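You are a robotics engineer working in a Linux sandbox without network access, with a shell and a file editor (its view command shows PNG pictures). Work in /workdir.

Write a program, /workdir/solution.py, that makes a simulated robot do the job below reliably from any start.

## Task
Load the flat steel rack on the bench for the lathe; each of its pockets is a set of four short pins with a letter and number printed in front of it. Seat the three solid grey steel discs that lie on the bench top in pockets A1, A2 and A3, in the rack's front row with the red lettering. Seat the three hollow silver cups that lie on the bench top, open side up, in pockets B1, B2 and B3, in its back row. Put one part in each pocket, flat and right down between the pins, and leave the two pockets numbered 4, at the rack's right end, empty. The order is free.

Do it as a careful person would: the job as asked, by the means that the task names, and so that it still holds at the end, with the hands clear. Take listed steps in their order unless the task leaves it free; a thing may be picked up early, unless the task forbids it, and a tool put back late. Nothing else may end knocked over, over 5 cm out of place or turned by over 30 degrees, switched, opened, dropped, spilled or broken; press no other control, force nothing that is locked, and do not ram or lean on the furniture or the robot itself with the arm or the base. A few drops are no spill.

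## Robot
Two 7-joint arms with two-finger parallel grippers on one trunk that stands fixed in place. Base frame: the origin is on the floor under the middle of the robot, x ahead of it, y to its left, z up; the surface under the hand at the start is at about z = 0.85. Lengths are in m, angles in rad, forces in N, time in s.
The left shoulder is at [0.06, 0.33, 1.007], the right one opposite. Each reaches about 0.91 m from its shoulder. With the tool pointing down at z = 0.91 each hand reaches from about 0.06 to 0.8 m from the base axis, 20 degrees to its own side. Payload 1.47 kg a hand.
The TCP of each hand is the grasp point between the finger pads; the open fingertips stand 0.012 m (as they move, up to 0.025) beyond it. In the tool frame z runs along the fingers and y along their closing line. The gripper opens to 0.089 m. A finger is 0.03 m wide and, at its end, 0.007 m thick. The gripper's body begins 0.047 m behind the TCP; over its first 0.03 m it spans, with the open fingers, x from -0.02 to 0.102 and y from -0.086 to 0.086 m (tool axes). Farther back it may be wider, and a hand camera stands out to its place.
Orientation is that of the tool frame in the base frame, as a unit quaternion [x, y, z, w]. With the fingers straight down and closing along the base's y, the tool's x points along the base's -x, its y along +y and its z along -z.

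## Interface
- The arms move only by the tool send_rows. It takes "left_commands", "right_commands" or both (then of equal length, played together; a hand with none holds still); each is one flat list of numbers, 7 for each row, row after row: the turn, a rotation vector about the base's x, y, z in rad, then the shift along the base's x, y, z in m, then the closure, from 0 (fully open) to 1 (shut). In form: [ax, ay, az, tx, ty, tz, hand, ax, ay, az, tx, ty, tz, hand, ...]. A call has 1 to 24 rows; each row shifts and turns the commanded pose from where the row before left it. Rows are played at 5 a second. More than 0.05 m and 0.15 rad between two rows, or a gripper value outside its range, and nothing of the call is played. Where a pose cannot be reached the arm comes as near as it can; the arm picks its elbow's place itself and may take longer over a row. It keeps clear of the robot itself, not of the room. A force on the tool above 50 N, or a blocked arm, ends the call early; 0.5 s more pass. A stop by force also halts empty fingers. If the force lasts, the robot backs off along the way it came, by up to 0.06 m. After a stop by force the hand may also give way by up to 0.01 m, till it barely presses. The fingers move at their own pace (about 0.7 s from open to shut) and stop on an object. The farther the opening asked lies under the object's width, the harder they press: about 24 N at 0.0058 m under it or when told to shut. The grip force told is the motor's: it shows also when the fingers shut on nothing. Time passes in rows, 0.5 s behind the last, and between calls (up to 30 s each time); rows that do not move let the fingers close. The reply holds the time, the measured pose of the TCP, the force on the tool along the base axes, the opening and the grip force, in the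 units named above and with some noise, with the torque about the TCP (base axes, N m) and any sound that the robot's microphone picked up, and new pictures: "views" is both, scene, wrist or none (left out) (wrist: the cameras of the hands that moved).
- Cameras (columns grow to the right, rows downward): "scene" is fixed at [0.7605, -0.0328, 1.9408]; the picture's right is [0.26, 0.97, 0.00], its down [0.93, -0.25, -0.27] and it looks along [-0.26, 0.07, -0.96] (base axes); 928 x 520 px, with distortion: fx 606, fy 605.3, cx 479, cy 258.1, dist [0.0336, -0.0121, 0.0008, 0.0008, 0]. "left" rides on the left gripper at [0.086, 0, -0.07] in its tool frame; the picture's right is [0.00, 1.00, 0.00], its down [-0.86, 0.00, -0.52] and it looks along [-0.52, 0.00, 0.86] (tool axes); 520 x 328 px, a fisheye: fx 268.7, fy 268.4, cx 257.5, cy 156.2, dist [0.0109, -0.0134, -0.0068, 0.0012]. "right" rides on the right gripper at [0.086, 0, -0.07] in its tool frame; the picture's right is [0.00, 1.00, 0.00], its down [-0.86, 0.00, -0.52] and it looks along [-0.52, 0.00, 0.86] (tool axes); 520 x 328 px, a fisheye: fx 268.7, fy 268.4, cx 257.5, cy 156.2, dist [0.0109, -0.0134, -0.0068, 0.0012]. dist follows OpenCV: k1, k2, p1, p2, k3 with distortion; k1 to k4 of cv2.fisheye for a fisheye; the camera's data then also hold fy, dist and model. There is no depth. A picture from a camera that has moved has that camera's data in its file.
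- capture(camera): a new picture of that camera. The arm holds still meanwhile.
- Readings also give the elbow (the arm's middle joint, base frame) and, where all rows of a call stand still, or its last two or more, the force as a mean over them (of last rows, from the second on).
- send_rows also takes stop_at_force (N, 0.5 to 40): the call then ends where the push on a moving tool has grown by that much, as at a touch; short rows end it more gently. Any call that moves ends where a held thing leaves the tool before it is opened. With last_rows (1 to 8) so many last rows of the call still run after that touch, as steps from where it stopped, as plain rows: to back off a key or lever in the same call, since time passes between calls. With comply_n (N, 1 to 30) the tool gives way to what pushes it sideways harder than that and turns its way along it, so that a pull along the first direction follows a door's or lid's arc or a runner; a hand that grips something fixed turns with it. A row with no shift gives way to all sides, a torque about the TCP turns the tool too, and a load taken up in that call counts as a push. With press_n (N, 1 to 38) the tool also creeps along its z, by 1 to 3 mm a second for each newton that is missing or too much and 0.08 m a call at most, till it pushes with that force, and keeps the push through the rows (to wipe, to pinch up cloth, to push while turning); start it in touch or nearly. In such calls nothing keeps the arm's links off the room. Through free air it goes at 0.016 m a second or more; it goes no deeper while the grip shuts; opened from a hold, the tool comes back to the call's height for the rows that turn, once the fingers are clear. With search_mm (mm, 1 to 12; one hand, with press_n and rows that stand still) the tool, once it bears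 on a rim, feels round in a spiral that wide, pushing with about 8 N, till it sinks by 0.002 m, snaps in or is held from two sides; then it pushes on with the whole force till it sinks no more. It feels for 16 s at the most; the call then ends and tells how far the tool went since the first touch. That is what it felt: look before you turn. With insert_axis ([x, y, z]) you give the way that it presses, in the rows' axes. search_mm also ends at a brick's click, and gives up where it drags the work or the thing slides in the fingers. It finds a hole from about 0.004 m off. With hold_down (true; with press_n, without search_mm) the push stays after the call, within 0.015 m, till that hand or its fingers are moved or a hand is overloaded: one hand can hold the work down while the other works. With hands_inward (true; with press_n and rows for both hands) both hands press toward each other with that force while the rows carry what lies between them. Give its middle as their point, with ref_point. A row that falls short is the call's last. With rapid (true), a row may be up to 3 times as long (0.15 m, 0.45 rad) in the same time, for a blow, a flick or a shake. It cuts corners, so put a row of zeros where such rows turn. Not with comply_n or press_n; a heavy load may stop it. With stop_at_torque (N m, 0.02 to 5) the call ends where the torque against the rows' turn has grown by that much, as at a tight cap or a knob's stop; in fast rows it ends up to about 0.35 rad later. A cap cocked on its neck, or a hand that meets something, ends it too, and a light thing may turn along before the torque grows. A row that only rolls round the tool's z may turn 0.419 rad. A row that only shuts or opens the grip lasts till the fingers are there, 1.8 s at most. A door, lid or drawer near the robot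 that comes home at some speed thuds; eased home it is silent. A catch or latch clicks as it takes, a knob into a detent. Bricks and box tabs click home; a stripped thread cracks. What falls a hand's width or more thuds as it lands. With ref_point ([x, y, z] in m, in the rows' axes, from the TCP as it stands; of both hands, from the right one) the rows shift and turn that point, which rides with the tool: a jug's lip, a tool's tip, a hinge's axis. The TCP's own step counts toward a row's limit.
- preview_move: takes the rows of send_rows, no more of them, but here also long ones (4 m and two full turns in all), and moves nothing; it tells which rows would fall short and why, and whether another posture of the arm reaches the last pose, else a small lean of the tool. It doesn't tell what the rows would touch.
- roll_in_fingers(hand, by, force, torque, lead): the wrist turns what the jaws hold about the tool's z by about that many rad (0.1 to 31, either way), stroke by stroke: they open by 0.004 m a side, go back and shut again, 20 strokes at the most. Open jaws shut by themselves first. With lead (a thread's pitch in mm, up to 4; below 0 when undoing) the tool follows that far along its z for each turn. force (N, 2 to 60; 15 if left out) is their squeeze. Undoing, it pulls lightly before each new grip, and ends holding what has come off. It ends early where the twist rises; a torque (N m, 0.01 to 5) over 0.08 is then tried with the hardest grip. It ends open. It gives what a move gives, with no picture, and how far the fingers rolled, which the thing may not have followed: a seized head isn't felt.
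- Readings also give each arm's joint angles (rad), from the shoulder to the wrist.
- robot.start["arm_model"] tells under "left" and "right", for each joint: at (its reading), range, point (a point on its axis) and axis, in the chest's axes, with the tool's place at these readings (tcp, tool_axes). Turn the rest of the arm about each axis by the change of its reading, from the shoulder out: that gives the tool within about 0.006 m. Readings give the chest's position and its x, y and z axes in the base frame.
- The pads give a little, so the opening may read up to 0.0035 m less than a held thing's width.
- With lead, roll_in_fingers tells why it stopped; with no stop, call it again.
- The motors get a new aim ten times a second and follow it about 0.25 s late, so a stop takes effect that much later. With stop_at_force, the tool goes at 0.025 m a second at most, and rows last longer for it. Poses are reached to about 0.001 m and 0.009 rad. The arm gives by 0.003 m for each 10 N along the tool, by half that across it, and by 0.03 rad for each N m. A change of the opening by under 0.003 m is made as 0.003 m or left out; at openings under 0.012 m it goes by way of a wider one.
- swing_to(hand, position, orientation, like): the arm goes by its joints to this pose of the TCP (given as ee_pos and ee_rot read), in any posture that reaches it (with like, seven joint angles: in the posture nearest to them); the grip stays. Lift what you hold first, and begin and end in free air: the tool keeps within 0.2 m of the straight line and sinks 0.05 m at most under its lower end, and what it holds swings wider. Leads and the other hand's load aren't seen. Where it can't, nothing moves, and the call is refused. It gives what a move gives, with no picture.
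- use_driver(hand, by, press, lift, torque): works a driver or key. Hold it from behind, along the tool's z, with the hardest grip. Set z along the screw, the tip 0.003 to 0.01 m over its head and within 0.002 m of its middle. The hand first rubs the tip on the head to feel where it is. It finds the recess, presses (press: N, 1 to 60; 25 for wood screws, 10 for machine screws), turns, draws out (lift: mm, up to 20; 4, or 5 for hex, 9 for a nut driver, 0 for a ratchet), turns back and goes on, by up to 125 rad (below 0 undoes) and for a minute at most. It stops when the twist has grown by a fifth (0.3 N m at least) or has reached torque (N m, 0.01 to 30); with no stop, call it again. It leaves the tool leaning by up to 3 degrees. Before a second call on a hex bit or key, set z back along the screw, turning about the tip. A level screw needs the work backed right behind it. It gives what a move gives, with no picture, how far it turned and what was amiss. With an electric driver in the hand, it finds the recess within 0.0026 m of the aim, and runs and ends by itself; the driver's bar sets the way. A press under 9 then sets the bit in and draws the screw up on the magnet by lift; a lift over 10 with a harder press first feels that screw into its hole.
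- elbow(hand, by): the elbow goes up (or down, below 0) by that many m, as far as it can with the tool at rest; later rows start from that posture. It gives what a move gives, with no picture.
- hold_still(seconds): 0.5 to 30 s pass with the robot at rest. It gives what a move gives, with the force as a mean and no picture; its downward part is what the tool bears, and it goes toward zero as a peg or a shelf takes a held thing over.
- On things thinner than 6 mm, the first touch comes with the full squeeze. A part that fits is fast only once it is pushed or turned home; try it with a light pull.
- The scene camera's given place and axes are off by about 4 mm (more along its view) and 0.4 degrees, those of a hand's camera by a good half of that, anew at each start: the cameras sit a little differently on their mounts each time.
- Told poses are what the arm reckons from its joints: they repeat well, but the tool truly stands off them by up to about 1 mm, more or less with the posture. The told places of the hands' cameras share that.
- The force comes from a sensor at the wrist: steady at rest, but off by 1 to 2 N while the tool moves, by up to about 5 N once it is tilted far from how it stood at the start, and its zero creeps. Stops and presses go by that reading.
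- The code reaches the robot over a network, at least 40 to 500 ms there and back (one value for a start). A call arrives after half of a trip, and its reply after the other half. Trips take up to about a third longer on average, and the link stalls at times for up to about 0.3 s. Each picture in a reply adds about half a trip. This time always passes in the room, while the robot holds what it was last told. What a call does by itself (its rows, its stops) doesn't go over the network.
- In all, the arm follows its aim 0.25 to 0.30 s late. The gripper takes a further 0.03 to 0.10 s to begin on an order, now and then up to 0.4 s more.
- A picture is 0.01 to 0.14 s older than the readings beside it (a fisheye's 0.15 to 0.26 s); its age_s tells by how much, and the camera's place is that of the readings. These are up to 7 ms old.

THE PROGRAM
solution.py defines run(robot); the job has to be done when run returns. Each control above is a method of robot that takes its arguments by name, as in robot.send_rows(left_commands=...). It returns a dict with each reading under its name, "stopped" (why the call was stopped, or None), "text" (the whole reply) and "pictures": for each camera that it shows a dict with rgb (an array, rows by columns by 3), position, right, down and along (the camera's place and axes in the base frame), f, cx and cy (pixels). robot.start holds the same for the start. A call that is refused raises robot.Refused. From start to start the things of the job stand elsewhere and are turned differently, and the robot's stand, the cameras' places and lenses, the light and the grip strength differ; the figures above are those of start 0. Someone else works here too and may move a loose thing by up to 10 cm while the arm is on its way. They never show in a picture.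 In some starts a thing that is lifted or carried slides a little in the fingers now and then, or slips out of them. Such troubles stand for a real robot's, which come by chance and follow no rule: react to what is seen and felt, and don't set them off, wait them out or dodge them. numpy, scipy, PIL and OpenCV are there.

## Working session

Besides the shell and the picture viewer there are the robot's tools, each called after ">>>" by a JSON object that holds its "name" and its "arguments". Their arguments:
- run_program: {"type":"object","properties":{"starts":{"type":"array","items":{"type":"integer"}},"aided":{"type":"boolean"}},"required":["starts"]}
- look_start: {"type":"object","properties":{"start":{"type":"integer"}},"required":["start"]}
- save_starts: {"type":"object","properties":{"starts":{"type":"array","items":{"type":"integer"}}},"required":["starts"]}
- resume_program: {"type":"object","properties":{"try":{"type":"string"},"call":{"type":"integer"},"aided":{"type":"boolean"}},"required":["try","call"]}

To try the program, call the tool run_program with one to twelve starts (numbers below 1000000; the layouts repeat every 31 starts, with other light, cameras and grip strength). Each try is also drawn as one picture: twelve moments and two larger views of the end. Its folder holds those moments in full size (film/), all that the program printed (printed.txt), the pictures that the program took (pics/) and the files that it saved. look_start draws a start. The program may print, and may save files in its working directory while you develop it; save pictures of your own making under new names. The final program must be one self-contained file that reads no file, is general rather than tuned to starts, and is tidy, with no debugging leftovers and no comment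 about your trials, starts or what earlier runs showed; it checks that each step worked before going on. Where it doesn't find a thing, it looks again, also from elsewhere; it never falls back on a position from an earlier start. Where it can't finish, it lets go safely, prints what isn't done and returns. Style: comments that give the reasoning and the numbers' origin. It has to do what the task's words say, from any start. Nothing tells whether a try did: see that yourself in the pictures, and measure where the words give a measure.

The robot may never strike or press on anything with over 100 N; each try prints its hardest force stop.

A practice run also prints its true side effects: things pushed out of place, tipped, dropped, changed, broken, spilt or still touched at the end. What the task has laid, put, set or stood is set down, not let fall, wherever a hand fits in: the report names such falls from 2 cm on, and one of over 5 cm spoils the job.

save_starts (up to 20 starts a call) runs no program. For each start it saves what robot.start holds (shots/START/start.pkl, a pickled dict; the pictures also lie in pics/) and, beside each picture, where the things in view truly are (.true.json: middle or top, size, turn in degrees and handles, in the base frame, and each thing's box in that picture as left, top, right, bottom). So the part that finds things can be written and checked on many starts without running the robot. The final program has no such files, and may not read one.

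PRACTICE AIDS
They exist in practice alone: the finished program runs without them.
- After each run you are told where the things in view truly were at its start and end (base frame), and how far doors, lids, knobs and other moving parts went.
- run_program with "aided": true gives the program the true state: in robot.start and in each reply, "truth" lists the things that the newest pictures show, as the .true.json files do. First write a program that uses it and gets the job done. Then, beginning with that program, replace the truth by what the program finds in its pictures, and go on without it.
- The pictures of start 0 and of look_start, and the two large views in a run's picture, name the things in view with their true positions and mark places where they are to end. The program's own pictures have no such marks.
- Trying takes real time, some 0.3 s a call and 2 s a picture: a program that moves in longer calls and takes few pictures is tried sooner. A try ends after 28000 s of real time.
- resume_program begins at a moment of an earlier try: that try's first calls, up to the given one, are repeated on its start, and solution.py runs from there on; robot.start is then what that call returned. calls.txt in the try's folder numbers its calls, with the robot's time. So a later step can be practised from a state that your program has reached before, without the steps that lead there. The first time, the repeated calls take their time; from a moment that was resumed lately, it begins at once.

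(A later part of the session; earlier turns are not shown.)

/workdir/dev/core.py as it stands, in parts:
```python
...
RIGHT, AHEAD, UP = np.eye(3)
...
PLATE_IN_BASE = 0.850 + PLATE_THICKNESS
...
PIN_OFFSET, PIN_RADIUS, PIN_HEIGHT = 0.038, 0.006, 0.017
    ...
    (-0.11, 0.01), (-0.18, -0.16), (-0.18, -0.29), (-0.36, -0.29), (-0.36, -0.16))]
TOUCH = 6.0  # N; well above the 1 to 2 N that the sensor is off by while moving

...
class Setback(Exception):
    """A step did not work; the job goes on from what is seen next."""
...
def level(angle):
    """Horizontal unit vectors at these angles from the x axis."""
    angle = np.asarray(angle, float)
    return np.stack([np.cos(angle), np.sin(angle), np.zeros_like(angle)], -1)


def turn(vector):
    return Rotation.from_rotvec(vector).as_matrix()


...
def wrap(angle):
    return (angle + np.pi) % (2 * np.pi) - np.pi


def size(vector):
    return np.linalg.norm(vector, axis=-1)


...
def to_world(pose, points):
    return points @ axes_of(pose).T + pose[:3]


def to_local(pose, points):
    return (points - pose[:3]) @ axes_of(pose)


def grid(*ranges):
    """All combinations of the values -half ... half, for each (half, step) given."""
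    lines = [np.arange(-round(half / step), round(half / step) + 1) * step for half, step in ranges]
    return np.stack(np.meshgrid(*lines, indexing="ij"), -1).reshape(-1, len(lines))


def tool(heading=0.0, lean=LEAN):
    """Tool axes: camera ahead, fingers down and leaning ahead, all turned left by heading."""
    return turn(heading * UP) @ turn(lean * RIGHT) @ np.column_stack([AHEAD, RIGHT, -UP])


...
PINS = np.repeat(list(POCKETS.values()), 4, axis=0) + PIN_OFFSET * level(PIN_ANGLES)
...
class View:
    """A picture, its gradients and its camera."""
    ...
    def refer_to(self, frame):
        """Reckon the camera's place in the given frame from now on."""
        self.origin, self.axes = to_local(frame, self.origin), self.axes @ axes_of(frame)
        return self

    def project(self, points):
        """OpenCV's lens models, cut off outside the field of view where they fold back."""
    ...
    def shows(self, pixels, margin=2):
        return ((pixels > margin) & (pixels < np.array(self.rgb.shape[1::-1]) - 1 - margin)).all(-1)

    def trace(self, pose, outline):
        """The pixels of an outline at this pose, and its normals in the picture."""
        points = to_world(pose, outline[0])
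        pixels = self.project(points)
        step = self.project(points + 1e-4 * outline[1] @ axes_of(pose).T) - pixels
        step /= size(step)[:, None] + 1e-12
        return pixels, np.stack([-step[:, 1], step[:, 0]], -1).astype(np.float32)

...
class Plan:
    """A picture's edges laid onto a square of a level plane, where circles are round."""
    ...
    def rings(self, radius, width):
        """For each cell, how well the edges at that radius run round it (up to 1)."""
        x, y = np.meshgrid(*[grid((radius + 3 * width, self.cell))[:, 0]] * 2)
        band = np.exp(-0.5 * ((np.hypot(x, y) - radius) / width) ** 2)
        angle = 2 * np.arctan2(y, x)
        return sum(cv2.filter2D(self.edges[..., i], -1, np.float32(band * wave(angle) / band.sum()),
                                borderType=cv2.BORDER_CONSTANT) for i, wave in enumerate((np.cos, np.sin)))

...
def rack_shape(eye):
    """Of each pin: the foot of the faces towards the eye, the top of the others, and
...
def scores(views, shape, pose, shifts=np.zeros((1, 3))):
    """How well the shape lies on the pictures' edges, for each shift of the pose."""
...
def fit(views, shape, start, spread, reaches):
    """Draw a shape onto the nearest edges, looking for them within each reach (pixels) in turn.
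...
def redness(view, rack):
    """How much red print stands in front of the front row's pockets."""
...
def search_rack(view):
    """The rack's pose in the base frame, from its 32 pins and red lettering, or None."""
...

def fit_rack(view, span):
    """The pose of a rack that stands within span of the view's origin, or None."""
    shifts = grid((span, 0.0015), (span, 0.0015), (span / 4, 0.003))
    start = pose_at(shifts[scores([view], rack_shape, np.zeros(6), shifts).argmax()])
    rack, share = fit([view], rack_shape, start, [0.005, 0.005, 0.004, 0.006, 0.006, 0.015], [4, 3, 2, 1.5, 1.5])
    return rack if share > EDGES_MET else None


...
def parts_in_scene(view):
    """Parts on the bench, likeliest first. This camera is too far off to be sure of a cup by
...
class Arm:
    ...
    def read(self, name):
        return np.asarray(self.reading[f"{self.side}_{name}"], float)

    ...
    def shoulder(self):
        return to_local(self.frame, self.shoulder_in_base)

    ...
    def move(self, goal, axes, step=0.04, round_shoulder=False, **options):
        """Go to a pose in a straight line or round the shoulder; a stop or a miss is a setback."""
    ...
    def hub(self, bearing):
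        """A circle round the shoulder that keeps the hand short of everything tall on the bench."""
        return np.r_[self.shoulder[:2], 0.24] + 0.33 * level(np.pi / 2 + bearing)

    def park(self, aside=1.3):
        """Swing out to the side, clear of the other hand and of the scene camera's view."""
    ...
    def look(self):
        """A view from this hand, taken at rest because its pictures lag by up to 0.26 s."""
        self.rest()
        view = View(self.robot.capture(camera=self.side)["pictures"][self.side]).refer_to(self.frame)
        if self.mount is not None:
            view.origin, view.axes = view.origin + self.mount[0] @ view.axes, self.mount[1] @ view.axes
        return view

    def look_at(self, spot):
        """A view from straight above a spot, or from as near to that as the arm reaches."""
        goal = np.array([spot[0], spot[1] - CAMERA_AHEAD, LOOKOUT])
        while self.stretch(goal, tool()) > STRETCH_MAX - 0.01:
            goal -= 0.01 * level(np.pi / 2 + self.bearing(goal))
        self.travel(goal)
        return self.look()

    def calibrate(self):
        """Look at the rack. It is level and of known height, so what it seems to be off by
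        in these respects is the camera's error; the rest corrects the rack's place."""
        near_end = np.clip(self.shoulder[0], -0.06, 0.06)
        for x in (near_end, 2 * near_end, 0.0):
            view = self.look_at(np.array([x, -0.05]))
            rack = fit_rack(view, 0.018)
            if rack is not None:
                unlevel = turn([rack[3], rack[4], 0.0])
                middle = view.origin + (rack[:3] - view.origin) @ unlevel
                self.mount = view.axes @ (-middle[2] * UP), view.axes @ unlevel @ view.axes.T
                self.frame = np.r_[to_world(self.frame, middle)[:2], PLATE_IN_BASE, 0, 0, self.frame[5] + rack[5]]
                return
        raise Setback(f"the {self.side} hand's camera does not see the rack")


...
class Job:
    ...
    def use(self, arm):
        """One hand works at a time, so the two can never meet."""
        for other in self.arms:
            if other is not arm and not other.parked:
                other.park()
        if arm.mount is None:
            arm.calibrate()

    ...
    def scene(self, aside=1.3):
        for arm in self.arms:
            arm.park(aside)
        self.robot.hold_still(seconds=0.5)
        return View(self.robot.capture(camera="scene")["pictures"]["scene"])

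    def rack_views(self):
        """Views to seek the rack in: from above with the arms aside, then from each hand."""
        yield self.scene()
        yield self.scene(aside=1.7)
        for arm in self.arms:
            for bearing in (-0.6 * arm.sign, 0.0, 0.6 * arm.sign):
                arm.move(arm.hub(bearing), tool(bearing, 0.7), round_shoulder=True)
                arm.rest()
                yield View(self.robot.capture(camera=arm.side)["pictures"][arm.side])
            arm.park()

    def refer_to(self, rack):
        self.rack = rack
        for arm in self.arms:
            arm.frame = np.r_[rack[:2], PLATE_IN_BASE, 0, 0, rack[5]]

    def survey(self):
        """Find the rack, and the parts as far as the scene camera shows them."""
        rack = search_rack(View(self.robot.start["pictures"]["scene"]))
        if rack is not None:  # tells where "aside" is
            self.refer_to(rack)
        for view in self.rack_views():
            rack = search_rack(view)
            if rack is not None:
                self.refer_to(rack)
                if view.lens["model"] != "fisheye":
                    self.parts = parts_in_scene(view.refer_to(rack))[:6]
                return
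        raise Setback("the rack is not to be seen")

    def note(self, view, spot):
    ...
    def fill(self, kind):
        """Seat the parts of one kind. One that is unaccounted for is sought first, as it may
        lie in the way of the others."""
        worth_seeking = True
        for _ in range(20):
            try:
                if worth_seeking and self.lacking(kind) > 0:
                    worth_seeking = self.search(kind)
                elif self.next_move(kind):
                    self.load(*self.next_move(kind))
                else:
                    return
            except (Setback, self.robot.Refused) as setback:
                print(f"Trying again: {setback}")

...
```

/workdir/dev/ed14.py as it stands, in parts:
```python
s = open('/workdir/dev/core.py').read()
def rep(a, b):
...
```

View /workdir/dev/m.png

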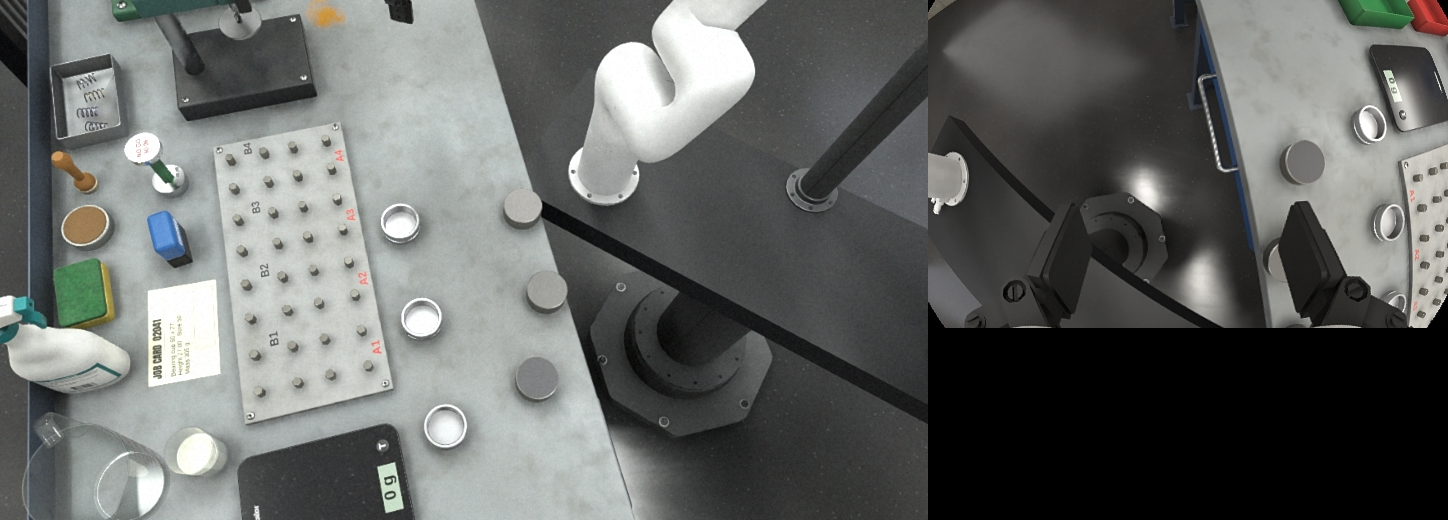

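>>> {"name": "save_starts", "arguments": {"starts": [20001,20002,20003,20004,20005,20006,20007,20008,20009,20010,20011,20012,20013,20014,20015,20016,20017,20018,20019,20020]}}

```text
shots/20001: start.pkl, pics/000_scene.true.json, pics/000_right.true.json, pics/000_left.true.json
shots/20002: start.pkl, pics/000_scene.true.json, pics/000_right.true.json, pics/000_left.true.json
shots/20003: start.pkl, pics/000_scene.true.json, pics/000_right.true.json, pics/000_left.true.json
shots/20004: start.pkl, pics/000_scene.true.json, pics/000_right.true.json, pics/000_left.true.json
shots/20005: start.pkl, pics/000_scene.true.json, pics/000_right.true.json, pics/000_left.true.json
shots/20006: start.pkl, pics/000_scene.true.json, pics/000_right.true.json, pics/000_left.true.json
shots/20007: start.pkl, pics/000_scene.true.json, pics/000_right.true.json, pics/000_left.true.json
shots/20008: start.pkl, pics/000_scene.true.json, pics/000_right.true.json, pics/000_left.true.json
shots/20009: start.pkl, pics/000_scene.true.json, pics/000_right.true.json, pics/000_left.true.json
shots/20010: start.pkl, pics/000_scene.true.json, pics/000_right.true.json, pics/000_left.true.json
shots/20011: start.pkl, pics/000_scene.true.json, pics/000_right.true.json, pics/000_left.true.json
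shots/20012: start.pkl, pics/000_scene.true.json, pics/000_right.true.json, pics/000_left.true.json
shots/20013: start.pkl, pics/000_scene.true.json, pics/000_right.true.json, pics/000_left.true.json
shots/20014: start.pkl, pics/000_scene.true.json, pics/000_right.true.json, pics/000_left.true.json
shots/20015: start.pkl, pics/000_scene.true.json, pics/000_right.true.json, pics/000_left.true.json
shots/20016: start.pkl, pics/000_scene.true.json, pics/000_right.true.json, pics/000_left.true.json
shots/20017: start.pkl, pics/000_scene.true.json, pics/000_right.true.json, pics/000_left.true.json
shots/20018: start.pkl, pics/000_scene.true.json, pics/000_right.true.json, pics/000_left.true.json
shots/20019: start.pkl, pics/000_scene.true.json, pics/000_right.true.json, pics/000_left.true.json
shots/20020: start.pkl, pics/000_scene.true.json, pics/000_right.true.json, pics/000_left.true.json
```

```bash
cd /workdir; ls shots | wc -l; ls shots/20001 shots/20001/pics; cat dev/t_scene4.py | head -40
```

```text
60
shots/20001:
pics
start.pkl

shots/20001/pics:
000_left.json
000_left.png
000_left.true.json
000_right.json
000_right.png
000_right.true.json
000_scene.json
000_scene.png
000_scene.true.json
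import sys,time,pickle,os; sys.path.insert(0,'dev')
from core import *
from lib import load,rackframe
C=pickle.load(open('dev/racks.pkl','rb'))
for s in range(40):
    d,t=load(s);o,u,v_=rackframe(t)
    v=View(d['pictures']['scene']).refer_to(C[s]);out=[]
    for p in parts_in_scene(v):
        tt=[(k['name'][0],np.linalg.norm((np.array(k['centre'])-o)@np.array([u,v_]).T-p.pose[:2])) for k in t if k['name'] in('steel billet','turned bearing cup')]
        k,e=min(tt,key=lambda a:a[1])
        out.append(f"{'ok' if (k=='s')==(p.kind=='disc') else 'WRONG'}" if e<0.02 else f"X({p.pose[0]:.2f},{p.pose[1]:.2f})")
    if out!=['ok']*6: print(s,*out)
```

```bash
cd /workdir/dev; export OMP_NUM_THREADS=1 OPENBLAS_NUM_THREADS=1 MALLOC_MMAP_THRESHOLD_=2000000000 MALLOC_TRIM_THRESHOLD_=2000000000; cat lib.py | head -30; cat > t_rack10.py <<'EOF'
import json, sys, time, glob, pickle, os
import numpy as np, cv2
import core
from core import *
def load(p):
    j = json.load(open(p+'.json')); j['rgb'] = cv2.imread(p+'.png')[..., ::-1]
    return View(j)
truth = {}
for f in glob.glob('../shots/*/pics/000_scene.true.json'):
    s = int(f.split('/')[2]); t = json.load(open(f)); t = t if isinstance(t, list) else t.get('things', t)
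    for k in t:
        if k['name'] == 'rack pocket a1':
            y = np.radians(k['yaw']); truth[s % 31] = np.r_[np.array(k['top']) + 0.165*level(y) + 0.05*level(y+np.pi/2), 0, 0, y]
items = [(int(f.split('/')[2]), f[:-4]) for f in sorted(glob.glob('../shots/*/pics/000_scene.png'))]
for d in sorted(glob.glob('../runs/02[03]_*')):
    s = int(d.split('start')[1])
    if s > 39: items.append((s, sorted(glob.glob(d+'/pics/0*_scene.png'))[1][:-4]))
def raw(view):
    cell, reach, margin = 0.002, 375, 125
    plan = Plan(view, np.array([0.55, 0, PLATE_IN_BASE + PIN_HEIGHT / 2]), (reach + margin) * cell, cell)
    pins = cv2.GaussianBlur(plan.rings(PIN_RADIUS + 0.001, 0.002), (0, 0), 0.7)
    best, width = (-1.0, None), 2 * reach + 1
    for angle in np.radians(np.arange(0, 180, 1.5)):
        total = np.zeros((width, width), np.float32)
        pp = margin + np.rint(PINS @ turn(angle * UP).T / cell).astype(int)
        for x, y, _ in pp:
            total += pins[y:y + width, x:x + width]
        row, column = np.unravel_index(total.argmax(), total.shape)
        if total[row, column] > best[0]:
            best = total[row, column], np.r_[plan.points[margin + row, margin + column, :2], PLATE_IN_BASE, 0, 0, angle], pins[pp[:,1]+row, pp[:,0]+column]
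    rack, share = fit([view], rack_shape, best[1], [0.01, 0.01, 0.006, 1e-4, 1e-4, 0.03], [3, 2, 1.5, 1.5])
    rack = max((rack, rack - np.pi * np.eye(6)[5]), key=lambda pose: redness(view, pose))
    return rack, share, best[2], redness(view, rack), scores([view], rack_shape, rack)[0]
if __name__ == '__main__':
    out = []
    for s, p in items[int(sys.argv[1])::2]:
        v = load(p); r = raw(v); out.append((s, p, truth[s % 31], *r, v.shows(v.project(to_world(truth[s % 31], PINS)), 6).mean()))
    pickle.dump(out, open(f'rack10_{sys.argv[1]}.pkl', 'wb'))
EOF
time (python3 t_rack10.py 0 & python3 t_rack10.py 1; wait)
cat > t_rack11.py <<'EOF'
import pickle, numpy as np
from core import *
A = sum((pickle.load(open(f'rack10_{i}.pkl','rb')) for i in (0,1)), [])
cols = np.round(PINS[:,0],3); rows = np.round(PINS[:,1],3)
T=[]
for s,p,F,rack,share,ev,red,sc,shown in A:
    e = to_local(F, rack[:3])*1000
    c = np.array([ev[cols==x].mean() for x in np.unique(cols)]); r = np.array([ev[rows==x].mean() for x in np.unique(rows)])
    T.append((s, s%31, share, sc, ev.mean(), c.min()/ev.mean(), r.min()/ev.mean(), red, e[0], e[1], wrap(rack[5]-F[5])*1000, shown, np.degrees(F[5])))
T=np.array(T); np.set_printoptions(precision=2, suppress=True, linewidth=200)
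print(len(T)); print('s lay share score ring colmin rowmin red ex ey eyaw shown yaw')
print(np.percentile(T,[0,5,50,95,100],axis=0))
for k in (2,4,5,7): print(k); print(T[np.argsort(T[:,k])[:4]])
print(T[np.argsort(-np.abs(T[:,8:10]).max(1))[:5]])
print(sorted({(int(t[1]), int(t[-1])) for t in T if abs(t[-1]+90)>1}))
EOF
python3 t_rack11.py
```

```text
import json,pickle,numpy as np,cv2
def load(s):
    d=pickle.load(open(f'/workdir/shots/{s}/start.pkl','rb'))
    t=json.load(open(f'/workdir/shots/{s}/pics/000_scene.true.json'))['things']
    return d,t
def loadpic(png):
    p=json.load(open(png[:-4]+'.json'))
    for k in ('position','right','down','along','dist'): p[k]=np.array(p[k])
    p['rgb']=cv2.imread(png)[:,:,::-1].copy()
    return p
def project(p,P):
    R=np.array([p['right'],p['down'],p['along']])
    q=(np.asarray(P)-p['position'])@R.T
    x=q[...,0]/q[...,2];y=q[...,1]/q[...,2]
    k=p['dist']
    if p['model']=='fisheye':
        r=np.hypot(q[...,0],q[...,1])+1e-12;th=np.arctan2(r,q[...,2]);t2=th*th
        td=th*(1+t2*(k[0]+t2*(k[1]+t2*(k[2]+t2*k[3]))))
        u=td*q[...,0]/r;v=td*q[...,1]/r
    else:
        r2=x*x+y*y;g=1+r2*(k[0]+r2*(k[1]+r2*k[4]))
        u=x*g+2*k[2]*x*y+k[3]*(r2+2*x*x);v=y*g+k[2]*(r2+2*y*y)+2*k[3]*x*y
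    return np.stack([p['f']*u+p['cx'],p['fy']*v+p['cy']],-1)
def rackframe(t):
    a1=[x for x in t if x['name']=='rack pocket a1'][0]
    yaw=np.radians(a1['yaw'])
    u=np.array([np.cos(yaw),np.sin(yaw),0]);v=np.array([-np.sin(yaw),np.cos(yaw),0])
    o=np.array(a1['top'])+0.165*u+0.05*v;o[2]=0
    return o,u,v
def rect(p,o,u,v,z,ur,vr,res):
80
s lay share score ring colmin rowmin red ex ey eyaw shown yaw
[[    0.       0.       0.31     0.35     0.36     0.57     0.68     0.26    -9.83   -13.54   -13.13     0.97  -135.  ]
 [    3.95     1.       0.77     0.63     0.41     0.66     0.8      0.28    -7.22    -9.66    -7.53     1.    -135.  ]
 [   81.5     12.       0.85     0.71     0.53     0.84     0.9      0.39     0.56    -0.29    -0.07     1.     -90.  ]
 [20016.05    27.05     0.92     0.79     0.63     0.95     0.98     0.48    10.01     9.29     5.36     1.     -90.  ]
 [20020.      30.       0.94     0.8      0.65     0.97     0.99     0.52    19.78    10.5      7.74     1.     -90.  ]]
2
[[11011.       6.       0.31     0.35     0.49     0.67     0.98     0.37    -5.87     9.55     4.29     1.    -135.  ]
 [   17.      17.       0.71     0.63     0.44     0.83     0.9      0.39     0.17    10.5      5.08     1.     -90.  ]
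 [20007.      12.       0.76     0.66     0.45     0.75     0.89     0.37     6.33     1.08    -3.66     1.     -90.  ]
 [  130.       6.       0.77     0.57     0.36     0.57     0.93     0.31    10.44     8.12     1.43     1.    -135.  ]]
4
[[ 130.      6.      0.77    0.57    0.36    0.57    0.93    0.31   10.44    8.12    1.43    1.   -135.  ]
 [   4.      4.      0.84    0.68    0.38    0.86    0.89    0.47    6.87    5.89   -3.54    1.    -90.  ]
 [  37.      6.      0.84    0.74    0.38    0.84    0.86    0.35   -9.14    1.77  -10.15    1.   -135.  ]
 [   1.      1.      0.79    0.65    0.38    0.71    0.86    0.4     2.05   -1.48   -5.4     1.    -90.  ]]
5
[[ 130.      6.      0.77    0.57    0.36    0.57    0.93    0.31   10.44    8.12    1.43    1.   -135.  ]
 [  21.     21.      0.8     0.62    0.46    0.6     0.81    0.27   -7.79   -2.4    -0.76    1.    -90.  ]
 [  14.     14.      0.84    0.66    0.52    0.62    0.86    0.34    7.37    1.32    1.54    1.    -90.  ]
 [  34.      3.      0.84    0.69    0.55    0.66    0.8     0.33    4.5    -8.84    1.54    1.    -90.  ]]
7
[[   36.       5.       0.8      0.63     0.43     0.77     0.81     0.26    -6.49     5.54     1.02     1.     -90.  ]
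 [    9.       9.       0.78     0.69     0.53     0.66     0.85     0.27    -0.08     6.11     0.94     1.     -90.  ]
 [   21.      21.       0.8      0.62     0.46     0.6      0.81     0.27    -7.79    -2.4     -0.76     1.     -90.  ]
 [20006.      11.       0.9      0.7      0.64     0.83     0.9      0.28    -3.89     0.38    -2.38     1.     -90.  ]]
[[20015.      20.       0.88     0.71     0.55     0.7      0.95     0.39    19.78     2.2     -4.6      1.     -90.  ]
 [20008.      13.       0.8      0.75     0.57     0.92     0.98     0.48    15.71   -13.54     2.65     1.     -90.  ]
 [20002.       7.       0.88     0.67     0.54     0.95     0.9      0.33    13.38   -11.15    -0.03     1.     -90.  ]
 [ 9009.      19.       0.87     0.67     0.53     0.88     0.93     0.3     -4.36   -12.04    -4.53     1.     -90.  ]
 [ 4004.       5.       0.84     0.7      0.62     0.79     0.89     0.29    -1.48   -11.87    -0.62     1.     -90.  ]]
[(6, -135)]
real	2m4.981s
user	4m0.451s
sys	0m3.372s
```

```bash
cd /workdir/dev; export OMP_NUM_THREADS=1 OPENBLAS_NUM_THREADS=1 MALLOC_MMAP_THRESHOLD_=2000000000 MALLOC_TRIM_THRESHOLD_=2000000000; cat > t_rack12.py <<'EOF'
from t_rack10 import *
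np.set_printoptions(precision=1, suppress=True, linewidth=200)
v = load('../runs/023_start11011/pics/010_scene')
rack = raw(v)[0]
sh = grid((0.009,0.001),(0.009,0.001),(0.012,0.003))
sc = scores([v], rack_shape, rack, sh); i = sc.argmax(); print(sh[i]*1000, sc[i], scores([v], rack_shape, rack))
r2, share = fit([v], rack_shape, rack + np.r_[sh[i],0,0,0], [0.01, 0.01, 0.006, 1e-4, 1e-4, 0.03], [3, 2, 1.5, 1.5]); print(rack*1000, r2*1000, share)
out=[]
for r in (None, rack, r2):
    im = cv2.resize(np.uint8(v.rgb[240:340,235:335,::-1]), None, fx=5, fy=5, interpolation=cv2.INTER_CUBIC)
    if r is not None:
        for q in v.trace(r, rack_shape(to_local(r, v.origin)))[0]:
            cv2.circle(im, tuple(np.int32((q-[235,240]+0.5)*5)), 1, (0,0,255), -1)
    out.append(im)
cv2.imwrite('m.png', np.hstack(out))
EOF
python3 t_rack12.py
```

```text
[-3. -5.  3.] 0.8113231658935547 [0.4]
[  516.6  -649.6   860.      0.     -0.  -2351.9] [  513.6  -655.2   863.4    -0.      0.  -2353.5] 0.9269517783541232
```

View /workdir/dev/m.png

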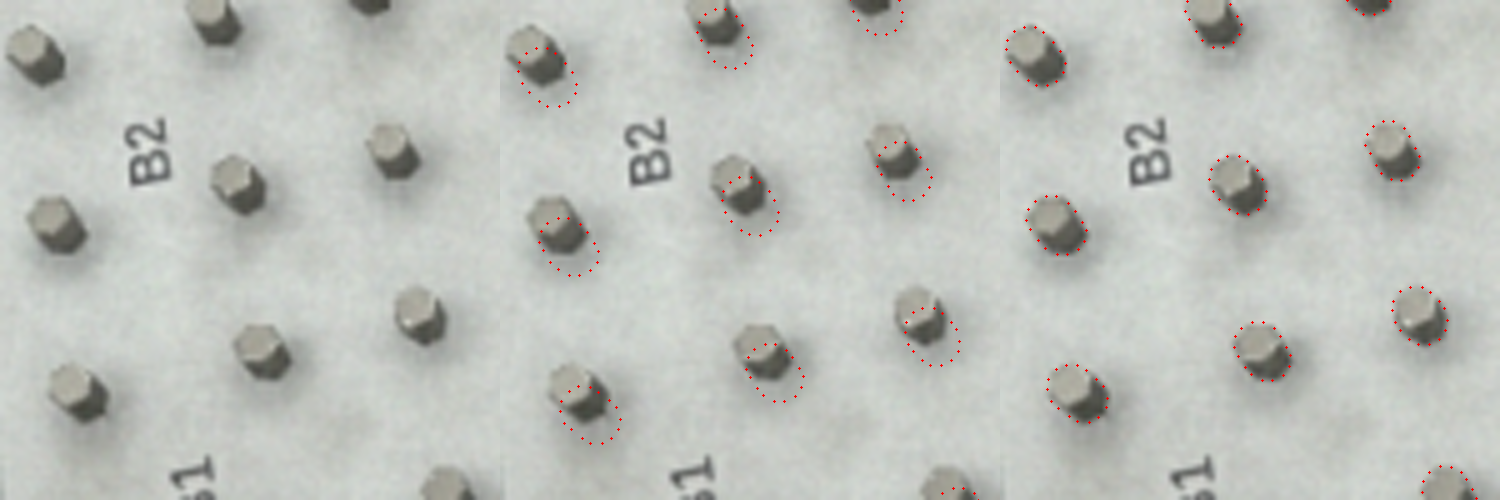

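```bash
cd /workdir; cp dev/core.py dev/core_v10.py; cat > dev/ed15.py <<'EOF'
s = open('/workdir/dev/core.py').read()
def rep(a, b):
    global s
    assert s.count(a) == 1, (s.count(a), a)
    s = s.replace(a, b)
def between(a, b, new):
    global s
    i = s.index(a); j = s.index(b, i)
    s = s[:i] + new + s[j:]
rep('''    rack, share = fit([view], rack_shape, best[1], [0.01, 0.01, 0.006, 1e-4, 1e-4, 0.03], [3, 2, 1.5, 1.5])
''', '''    # From aside, a pin's dark foot or bright top may pass for its middle, so scan a pin's width round it.
    shifts = grid((2 * PIN_RADIUS, 0.0015), (2 * PIN_RADIUS, 0.0015), (0, 1))
    start = best[1] + np.r_[shifts[scores([view], rack_shape, best[1], shifts).argmax()], 0, 0, 0]
    rack, share = fit([view], rack_shape, start, [0.01, 0.01, 0.006, 1e-4, 1e-4, 0.03], [3, 2, 1.5, 1.5])
''')
rep('''def fit_rack(view, span):
''', '''def both_ends_show(view, rack):
    """The pockets repeat along the rack, so a picture of only some fits just as well a pocket
    further on. The outermost pins at both ends settle which pocket is which."""
    outline = rack_shape(to_local(rack, view.origin))
    match, last = view.match(*view.trace(rack, outline)), PINS[:, 0].max() - 2 * PIN_RADIUS
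    return all(match[end * outline[0][:, 0] > last].mean() > 0.5 * match.mean() for end in (1, -1))


def fit_rack(view, span):
''')
rep('''            rack = fit_rack(view, 0.018)
''', '''            rack = fit_rack(view, SCENE_ERROR)
''')
rep('''TOUCH = 6.0  #''', '''SCENE_ERROR = 0.028  # three times what 4 mm and 0.4 degrees make from 1.1 m; half the pins' pitch
PATIENCE = 1500  # s, about four times what the job takes; no new attempt is begun after that
TOUCH = 6.0  #''')
between('''        for arm in self.arms:
            for bearing in (-0.6 * arm.sign''', '''    def refer_to(self, rack):''', '''        for arm in self.arms:
            views = []
            for bearing in (-0.6 * arm.sign, 0.0, 0.6 * arm.sign):
                arm.move(arm.hub(bearing), tool(bearing, 0.7), round_shoulder=True)
                views.append(View(arm.look().lens))
            arm.park()
            yield from views

    def view_from_above(self, rack):
        """A hand's view from over the middle of where the rack seems to be."""
        self.refer_to(rack)
        arm = min(self.arms, key=lambda arm: size(arm.shoulder[:2]))
        view = View(arm.look_at(np.zeros(3)).lens)
        arm.park()
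        return view

''')
rep('''        """Views to seek the rack in: from above with the arms aside, then from each hand."""
''', '''        """Views to seek the rack in, in the base frame: the scene with the arms aside, then each hand's."""
''')
rep('''            rack = search_rack(view)
            if rack is not None:
                self.refer_to(rack)
                if view''', '''            rack = search_rack(view)
            for _ in range(2):
                if rack is not None and not both_ends_show(view, rack):
                    view = self.view_from_above(rack)
                    rack = search_rack(view)
            if rack is not None and both_ends_show(view, rack):
                self.refer_to(rack)
                if view''')
rep('''        for _ in range(20):
            try:
''', '''        for _ in range(20):
            if max(arm.reading["clock"] for arm in self.arms) > PATIENCE:
                raise Setback("too many attempts have come to nothing")
            try:
''')
open('/workdir/dev/core.py', 'w').write(s)
EOF
python3 dev/ed15.py; awk 'length>120' dev/core.py
cd dev; export OMP_NUM_THREADS=1 OPENBLAS_NUM_THREADS=1 MALLOC_MMAP_THRESHOLD_=2000000000 MALLOC_TRIM_THRESHOLD_=2000000000; cat > t_rack13.py <<'EOF'
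from t_rack10 import *
np.set_printoptions(precision=2, suppress=True, linewidth=200)
def ends(view, rack):
    outline = rack_shape(to_local(rack, view.origin))
    match, last = view.match(*view.trace(rack, outline)), PINS[:, 0].max() - 2 * PIN_RADIUS
    return min(match[end * outline[0][:, 0] > last].mean() / match.mean() for end in (1, -1))
out=[]
for s, p in items[int(sys.argv[1])::2]:
    v = load(p); r = search_rack(v); F = truth[s % 31]
    if r is None: print(s, 'NONE'); continue
    _, share = fit([v], rack_shape, r, [0.01, 0.01, 0.006, 1e-4, 1e-4, 0.03], [1.5])
    al = [np.r_[to_world(r, d*0.11*RIGHT), r[3:]] for d in (1,-1)]
    parts = parts_in_scene(load(p).refer_to(r))[:6]
    out.append((s, share, ends(v, r), max(ends(v,a) for a in al), *to_local(F, r[:3])*1000, wrap(r[5]-F[5])*1000, sum(q.kind=='cup' for q in parts), sum(q.kind=='disc' for q in parts)))
pickle.dump(out, open(f'rack13_{sys.argv[1]}.pkl','wb'))
if sys.argv[1]=='0':
    v = load('../runs/023_start11011/pics/033_right'); r = search_rack(v); print('hand view', r, r is not None and (ends(v, r), both_ends_show(v, r)))
EOF
(python3 t_rack13.py 0 & python3 t_rack13.py 1; wait); python3 - <<'EOF'
import pickle, numpy as np
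np.set_printoptions(precision=2, suppress=True, linewidth=200)
T=np.array(sum((pickle.load(open(f'rack13_{i}.pkl','rb')) for i in (0,1)), []))
print(len(T), 's share ends alias_ends ex ey ez yaw cups discs'); print(np.percentile(T,[0,5,50,95,100],axis=0))
print(T[T[:,0]==11011]); print(T[np.argsort(T[:,2])[:3]]); print([(int(t[0]),int(t[-2]),int(t[-1])) for t in T if (t[-2],t[-1])!=(3,3)])
EOF
```

```text
Traceback (most recent call last):
  File "/workdir/dev/t_rack13.py", line 14, in <module>
    out.append((s, share, ends(v, r), max(ends(v,a) for a in al), *to_local(F, r[:3])*1000, wrap(r[5]-F[5])*1000, sum(q.kind=='cup' for q in parts), sum(q.kind=='disc' for q in parts)))
                          ~~~~^^^^^^
  File "/workdir/dev/t_rack13.py", line 5, in ends
    match, last = view.match(*view.trace(rack, outline)), PINS[:, 0].max() - 2 * PIN_RADIUS
                  ~~~~~~~~~~^^^^^^^^^^^^^^^^^^^^^^^^^^^^
  File "/workdir/dev/core.py", line 268, in match
    edges, (nx, ny) = sample(self.edges, pixels), normals.T
                      ~~~~~~^^^^^^^^^^^^^^^^^^^^
  File "/workdir/dev/core.py", line 198, in sample
    return cv2.remap(image, pixels.astype(np.float32), None, cv2.INTER_LINEAR,
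           ~~~~~~~~~^^^^^^^^^^^^^^^^^^^^^^^^^^^^^^^^^^^^^^^^^^^^^^^^^^^^^^^^^^
                     borderMode=cv2.BORDER_REPLICATE)
                     ^^^^^^^^^^^^^^^^^^^^^^^^^^^^^^^^
cv2.error: OpenCV(4.12.0) /io/opencv/modules/imgproc/src/imgwarp.cpp:1821: error: (-215:Assertion failed) ((map1.type() == CV_32FC2 || map1.type() == CV_16SC2) && map2.empty()) || (map1.type() == CV_32FC1 && map2.type() == CV_32FC1) in function 'remap'

Traceback (most recent call last):
  File "/workdir/dev/t_rack13.py", line 14, in <module>
    out.append((s, share, ends(v, r), max(ends(v,a) for a in al), *to_local(F, r[:3])*1000, wrap(r[5]-F[5])*1000, sum(q.kind=='cup' for q in parts), sum(q.kind=='disc' for q in parts)))
                          ~~~~^^^^^^
  File "/workdir/dev/t_rack13.py", line 5, in ends
    match, last = view.match(*view.trace(rack, outline)), PINS[:, 0].max() - 2 * PIN_RADIUS
                  ~~~~~~~~~~^^^^^^^^^^^^^^^^^^^^^^^^^^^^
  File "/workdir/dev/core.py", line 268, in match
    edges, (nx, ny) = sample(self.edges, pixels), normals.T
                      ~~~~~~^^^^^^^^^^^^^^^^^^^^
  File "/workdir/dev/core.py", line 198, in sample
    return cv2.remap(image, pixels.astype(np.float32), None, cv2.INTER_LINEAR,
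           ~~~~~~~~~^^^^^^^^^^^^^^^^^^^^^^^^^^^^^^^^^^^^^^^^^^^^^^^^^^^^^^^^^^
cv2.error: OpenCV(4.12.0) /io/opencv/modules/imgproc/src/imgwarp.cpp:1821: error: (-215:Assertion failed) ((map1.type() == CV_32FC2 || map1.type() == CV_16SC2) && map2.empty()) || (map1.type() == CV_32FC1 && map2.type() == CV_32FC1) in function 'remap'

Traceback (most recent call last):
  File "<stdin>", line 3, in <module>
  File "<stdin>", line 3, in <genexpr>
FileNotFoundError: [Errno 2] No such file or directory: 'rack13_0.pkl'
```

```bash
cd /workdir; python3 - <<'EOF'
s = open('/workdir/dev/core.py').read()
a='''    match, last = view.match(*view.trace(rack, outline)), PINS[:, 0].max() - 2 * PIN_RADIUS
'''
b='''    pixels, normals = view.trace(rack, outline)
    match, last = view.match(pixels[None], normals)[0], PINS[:, 0].max() - 2 * PIN_RADIUS
'''
assert s.count(a)==1
open('/workdir/dev/core.py','w').write(s.replace(a,b))
t=open('/workdir/dev/t_rack13.py').read(); open('/workdir/dev/t_rack13.py','w').write(t.replace(a,b))
EOF
cd dev; export OMP_NUM_THREADS=1 OPENBLAS_NUM_THREADS=1 MALLOC_MMAP_THRESHOLD_=2000000000 MALLOC_TRIM_THRESHOLD_=2000000000
(python3 t_rack13.py 0 & python3 t_rack13.py 1; wait); python3 - <<'EOF'
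import pickle, numpy as np
np.set_printoptions(precision=2, suppress=True, linewidth=200)
T=np.array(sum((pickle.load(open(f'rack13_{i}.pkl','rb')) for i in (0,1)), []))
print(len(T), 's share ends alias_ends ex ey ez yaw cups discs'); print(np.percentile(T,[0,5,50,95,100],axis=0))
print(T[T[:,0]==11011]); print(T[np.argsort(T[:,2])[:3]]); print([(int(t[0]),int(t[-2]),int(t[-1])) for t in T if (t[-2],t[-1])!=(3,3)])
EOF
```

```text
hand view [ 0.59 -0.57  0.86  0.   -0.   -2.35] (np.float32(0.11922363), False)
80 s share ends alias_ends ex ey ez yaw cups discs
[[    0.       0.75     0.69     0.04    -9.83   -13.54    -5.92   -13.13     2.       1.  ]
 [    3.95     0.78     0.81     0.09    -7.22    -9.66    -3.99    -7.53     2.       2.95]
 [   81.5      0.85     0.94     0.21     0.58    -0.28     0.05    -0.13     3.       3.  ]
 [20016.05     0.92     1.01     0.31    10.02     9.31     5.16     6.79     3.       4.  ]
 [20020.       0.94     1.03     0.38    19.9     11.44     7.27     7.75     5.       4.  ]]
[[11011.       0.93     0.96     0.12     0.22    11.44     1.29     2.69     3.       3.  ]]
[[   27.       0.89     0.69     0.12    -2.16     3.25    -1.62    -7.66     3.       3.  ]
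 [20005.       0.87     0.77     0.14     6.35     0.71    -2.57    -5.39     4.       2.  ]
 [20011.       0.86     0.78     0.15    -1.74    -3.44    -1.47    -0.09     2.       4.  ]]
[(20005, 4, 2), (20011, 2, 4), (20013, 2, 4), (38, 5, 1), (20002, 4, 2), (20006, 2, 4), (20010, 2, 4), (20012, 2, 3), (20014, 3, 2), (24, 2, 4), (37, 2, 4), (39, 2, 4)]
```

```bash
cd /workdir; cat > dev/blind.py <<'EOF'


# ======================= DEV: SURVEY WITHOUT SCENE =======================
np.set_printoptions(precision=1, suppress=True, linewidth=200)
_sr = search_rack
_blind = [True]
def search_rack(view):
    if _blind[0] and view.lens["model"] != "fisheye": return None
    r = _sr(view)
    print(view.lens["model"], None if r is None else (r * 1000, both_ends_show(view, r)))
    return r
def run(robot):
    job = Job(robot)
    for _blind[0] in (True, False):
        try:
            job.survey(); print('survey', job.rack * 1000, len(job.parts))
            arm = min(job.arms, key=lambda arm: size(arm.shoulder[:2])); arm.mount = None
            job.use(arm); print(arm.side, arm.frame * 1000); arm.park()
        except Setback as e: print('SETBACK', e)
EOF
cat dev/core.py dev/blind.py > solution.py
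```

```text
(no output)
```

>>> {"name": "run_program", "arguments": {"starts": [11011,20015,20008], "aided": true}}

```text
start 11011: the program ran to its end; ended at 140 s after 53 calls; force stops 0; side effects: none; picture: runs/025_start11011/film.png
truly, at the start (base frame, m): turned bearing cup middle [0.601, -0.318, 0.863], turned -135.0 degrees; rack pocket b1 top [0.658, -0.566, 0.862], turned -135.0 degrees; turned bearing cup middle [0.488, -0.431, 0.863], turned -135.0 degrees; rack pocket b2 top [0.58, -0.643, 0.862], turned -135.0 degrees; turned bearing cup middle [0.375, -0.544, 0.863], turned -135.0 degrees; rack pocket b3 top [0.502, -0.721, 0.862], turned -135.0 degrees; steel billet middle [0.478, -0.243, 0.864], turned 81.0 degrees; rack pocket a1 top [0.587, -0.495, 0.862], turned -135.0 degrees; steel billet middle [0.355, -0.296, 0.864], turned 158.0 degrees; rack pocket a2 top [0.509, -0.573, 0.862], turned -135.0 degrees; steel billet middle [0.253, -0.396, 0.864], turned -16.0 degrees; rack pocket a3 top [0.431, -0.651, 0.862], turned -135.0 degrees; gauge plunger middle [0.251, -0.916, 1.06], slid to -0.0 (shut 0.0, open 0.08); inspection stamp middle [0.583, -0.817, 0.886], turned -127.0 degrees; parts scale tare button middle [0.668, -0.378, 0.869], slid to -0.0 (shut 0.0, open 0.002); bore plug gauge middle [0.502, -0.898, 0.907], turned -135.0 degrees
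truly, at the end (base frame, m): turned bearing cup middle [0.601, -0.318, 0.863], turned -135.0 degrees; rack pocket b1 top [0.658, -0.566, 0.862], turned -135.0 degrees; turned bearing cup middle [0.488, -0.431, 0.863], turned -135.0 degrees; rack pocket b2 top [0.58, -0.643, 0.862], turned -135.0 degrees; turned bearing cup middle [0.375, -0.544, 0.863], turned -135.0 degrees; rack pocket b3 top [0.502, -0.721, 0.862], turned -135.0 degrees; steel billet middle [0.478, -0.243, 0.864], turned 81.0 degrees; rack pocket a1 top [0.587, -0.495, 0.862], turned -135.0 degrees; steel billet middle [0.355, -0.296, 0.864], turned 158.0 degrees; rack pocket a2 top [0.509, -0.573, 0.862], turned -135.0 degrees; steel billet middle [0.253, -0.396, 0.864], turned -16.0 degrees; rack pocket a3 top [0.431, -0.651, 0.862], turned -135.0 degrees
truly, parts that move: gauge plunger slides from 0 (shut) to 80 (open) mm: -0 at the start, -0 to -0 on the way, -0 at the end; parts scale tare button slides from 0 (shut) to 2 (open) mm: -0 at the start, -0 to -0 on the way, -0 at the end; right bench drawer slides from 0 (shut) to 380 (open) mm: 0 at the start, 0 to 0 on the way, 0 at the end
fisheye None
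fisheye None
fisheye None
fisheye (array([  586.1,  -567.1,   862.7,     0. ,    -0. , -2354.6]), False)
fisheye (array([  507.2,  -646.3,   864. ,     0. ,    -0. , -2350. ]), True)
survey [  507.2  -646.3   864.      0.     -0.  -2350. ] 0
right [  506.6  -645.5   862.      0.      0.  -2350. ]
radial (array([  513.6,  -655.2,   863.3,    -0. ,     0. , -2353.6]), True)
radial (array([  513.6,  -655.3,   863.1,    -0. ,     0. , -2353.6]), True)
survey [  513.6  -655.3   863.1    -0.      0.  -2353.6] 6
right [  506.7  -645.5   862.      0.      0.  -2350. ]

start 20015: the program ran to its end; ended at 128 s after 44 calls; force stops 0; side effects: none; picture: runs/025_start20015/film.png
truly, at the start (base frame, m): turned bearing cup middle [0.55, 0.15, 0.863], turned -90.0 degrees; rack pocket b1 top [0.765, 0.015, 0.862], turned -90.0 degrees; turned bearing cup middle [0.55, -0.01, 0.863], turned -90.0 degrees; rack pocket b2 top [0.765, -0.095, 0.862], turned -90.0 degrees; turned bearing cup middle [0.55, -0.17, 0.863], turned -90.0 degrees; rack pocket b3 top [0.765, -0.205, 0.862], turned -90.0 degrees; steel billet middle [0.456, 0.184, 0.864], turned -53.0 degrees; rack pocket a1 top [0.665, 0.015, 0.862], turned -90.0 degrees; steel billet middle [0.387, -0.231, 0.864], turned -98.0 degrees; rack pocket a2 top [0.665, -0.095, 0.862], turned -90.0 degrees; steel billet middle [0.385, -0.096, 0.864], turned 63.0 degrees; rack pocket a3 top [0.665, -0.205, 0.862], turned -90.0 degrees; parts scale tare button middle [0.639, 0.155, 0.869], slid to -0.0 (shut 0.0, open 0.002)
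truly, at the end (base frame, m): turned bearing cup middle [0.55, 0.15, 0.863], turned -90.0 degrees; rack pocket b1 top [0.765, 0.015, 0.862], turned -90.0 degrees; turned bearing cup middle [0.55, -0.01, 0.863], turned -90.0 degrees; rack pocket b2 top [0.765, -0.095, 0.862], turned -90.0 degrees; turned bearing cup middle [0.55, -0.17, 0.863], turned -90.0 degrees; rack pocket b3 top [0.765, -0.205, 0.862], turned -90.0 degrees; steel billet middle [0.456, 0.184, 0.864], turned -53.0 degrees; rack pocket a1 top [0.665, 0.015, 0.862], turned -90.0 degrees; steel billet middle [0.387, -0.231, 0.864], turned -98.0 degrees; rack pocket a2 top [0.665, -0.095, 0.862], turned -90.0 degrees; steel billet middle [0.385, -0.096, 0.864], turned 63.0 degrees; rack pocket a3 top [0.665, -0.205, 0.862], turned -90.0 degrees
truly, parts that move: parts scale tare button slides from 0 (shut) to 2 (open) mm: -0 at the start, -0 to -0 on the way, -0 at the end; left bench drawer slides from 0 (shut) to 380 (open) mm: 0 at the start, 0 to 0 on the way, 0 at the end; gauge plunger slides from 0 (shut) to 80 (open) mm: -0 at the start, -0 to -0 on the way, -0 at the end; right bench drawer slides from 0 (shut) to 380 (open) mm: 0 at the start, 0 to 0 on the way, 0 at the end
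fisheye None
fisheye (array([  717.7,  -150.8,   860.3,     0. ,     0. , -1574.2]), False)
fisheye (array([  717.6,  -149. ,   860.7,    -0. ,    -0. , -1572.2]), True)
survey [  717.6  -149.    860.7    -0.     -0.  -1572.2] 0
right [  717.7  -148.8   862.      0.      0.  -1572.5]
radial (array([  717.3,  -169.9,   865.4,    -0. ,    -0. , -1575.3]), True)
radial (array([  717.4,  -169.9,   865.2,    -0. ,    -0. , -1575.3]), True)
survey [  717.4  -169.9   865.2    -0.     -0.  -1575.3] 6
right [  717.7  -149.    862.      0.      0.  -1572.2]

start 20008: the program ran to its end; ended at 102 s after 38 calls; force stops 0; side effects: none; picture: runs/025_start20008/film.png
truly, at the start (base frame, m): turned bearing cup middle [0.55, 0.2, 0.863], turned -90.0 degrees; rack pocket b1 top [0.765, 0.065, 0.862], turned -90.0 degrees; turned bearing cup middle [0.55, 0.04, 0.863], turned -90.0 degrees; rack pocket b2 top [0.765, -0.045, 0.862], turned -90.0 degrees; turned bearing cup middle [0.55, -0.12, 0.863], turned -90.0 degrees; rack pocket b3 top [0.765, -0.155, 0.862], turned -90.0 degrees; steel billet middle [0.451, 0.321, 0.864], turned -79.0 degrees; rack pocket a1 top [0.665, 0.065, 0.862], turned -90.0 degrees; steel billet middle [0.485, -0.264, 0.864], turned -88.0 degrees; rack pocket a2 top [0.665, -0.045, 0.862], turned -90.0 degrees; steel billet middle [0.511, -0.367, 0.864], turned 143.0 degrees; rack pocket a3 top [0.665, -0.155, 0.862], turned -90.0 degrees; parts scale tare button middle [0.639, 0.205, 0.869], slid to -0.0 (shut 0.0, open 0.002)
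truly, at the end (base frame, m): turned bearing cup middle [0.55, 0.2, 0.863], turned -90.0 degrees; rack pocket b1 top [0.765, 0.065, 0.862], turned -90.0 degrees; turned bearing cup middle [0.55, 0.04, 0.863], turned -90.0 degrees; rack pocket b2 top [0.765, -0.045, 0.862], turned -90.0 degrees; turned bearing cup middle [0.55, -0.12, 0.863], turned -90.0 degrees; rack pocket b3 top [0.765, -0.155, 0.862], turned -90.0 degrees; steel billet middle [0.451, 0.321, 0.864], turned -79.0 degrees; rack pocket a1 top [0.665, 0.065, 0.862], turned -90.0 degrees; steel billet middle [0.485, -0.264, 0.864], turned -88.0 degrees; rack pocket a2 top [0.665, -0.045, 0.862], turned -90.0 degrees; steel billet middle [0.511, -0.367, 0.864], turned 143.0 degrees; rack pocket a3 top [0.665, -0.155, 0.862], turned -90.0 degrees
truly, parts that move: parts scale tare button slides from 0 (shut) to 2 (open) mm: -0 at the start, -0 to -0 on the way, -0 at the end; gauge plunger slides from 0 (shut) to 80 (open) mm: -0 at the start, -0 to -0 on the way, -0 at the end; right bench drawer slides from 0 (shut) to 380 (open) mm: 0 at the start, 0 to 0 on the way, 0 at the end; left bench drawer slides from 0 (shut) to 380 (open) mm: 0 at the start, 0 to 0 on the way, 0 at the end
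fisheye None
fisheye (array([  721. ,   -98.5,   864.1,    -0. ,    -0. , -1566.1]), True)
survey [  721.    -98.5   864.1    -0.     -0.  -1566.1] 0
right [  716.7  -100.6   862.      0.      0.  -1568.7]
radial (array([  701.5,  -115.7,   860.7,    -0. ,    -0. , -1568.1]), True)
radial (array([  701.4,  -115.7,   860.8,    -0. ,    -0. , -1568.4]), True)
survey [  701.4  -115.7   860.8    -0.     -0.  -1568.4] 6
right [  716.6  -100.4   862.      0.      0.  -1568.6]
```

```bash
cd /workdir; cp dev/core.py solution.py
```

```text
(no output)
```

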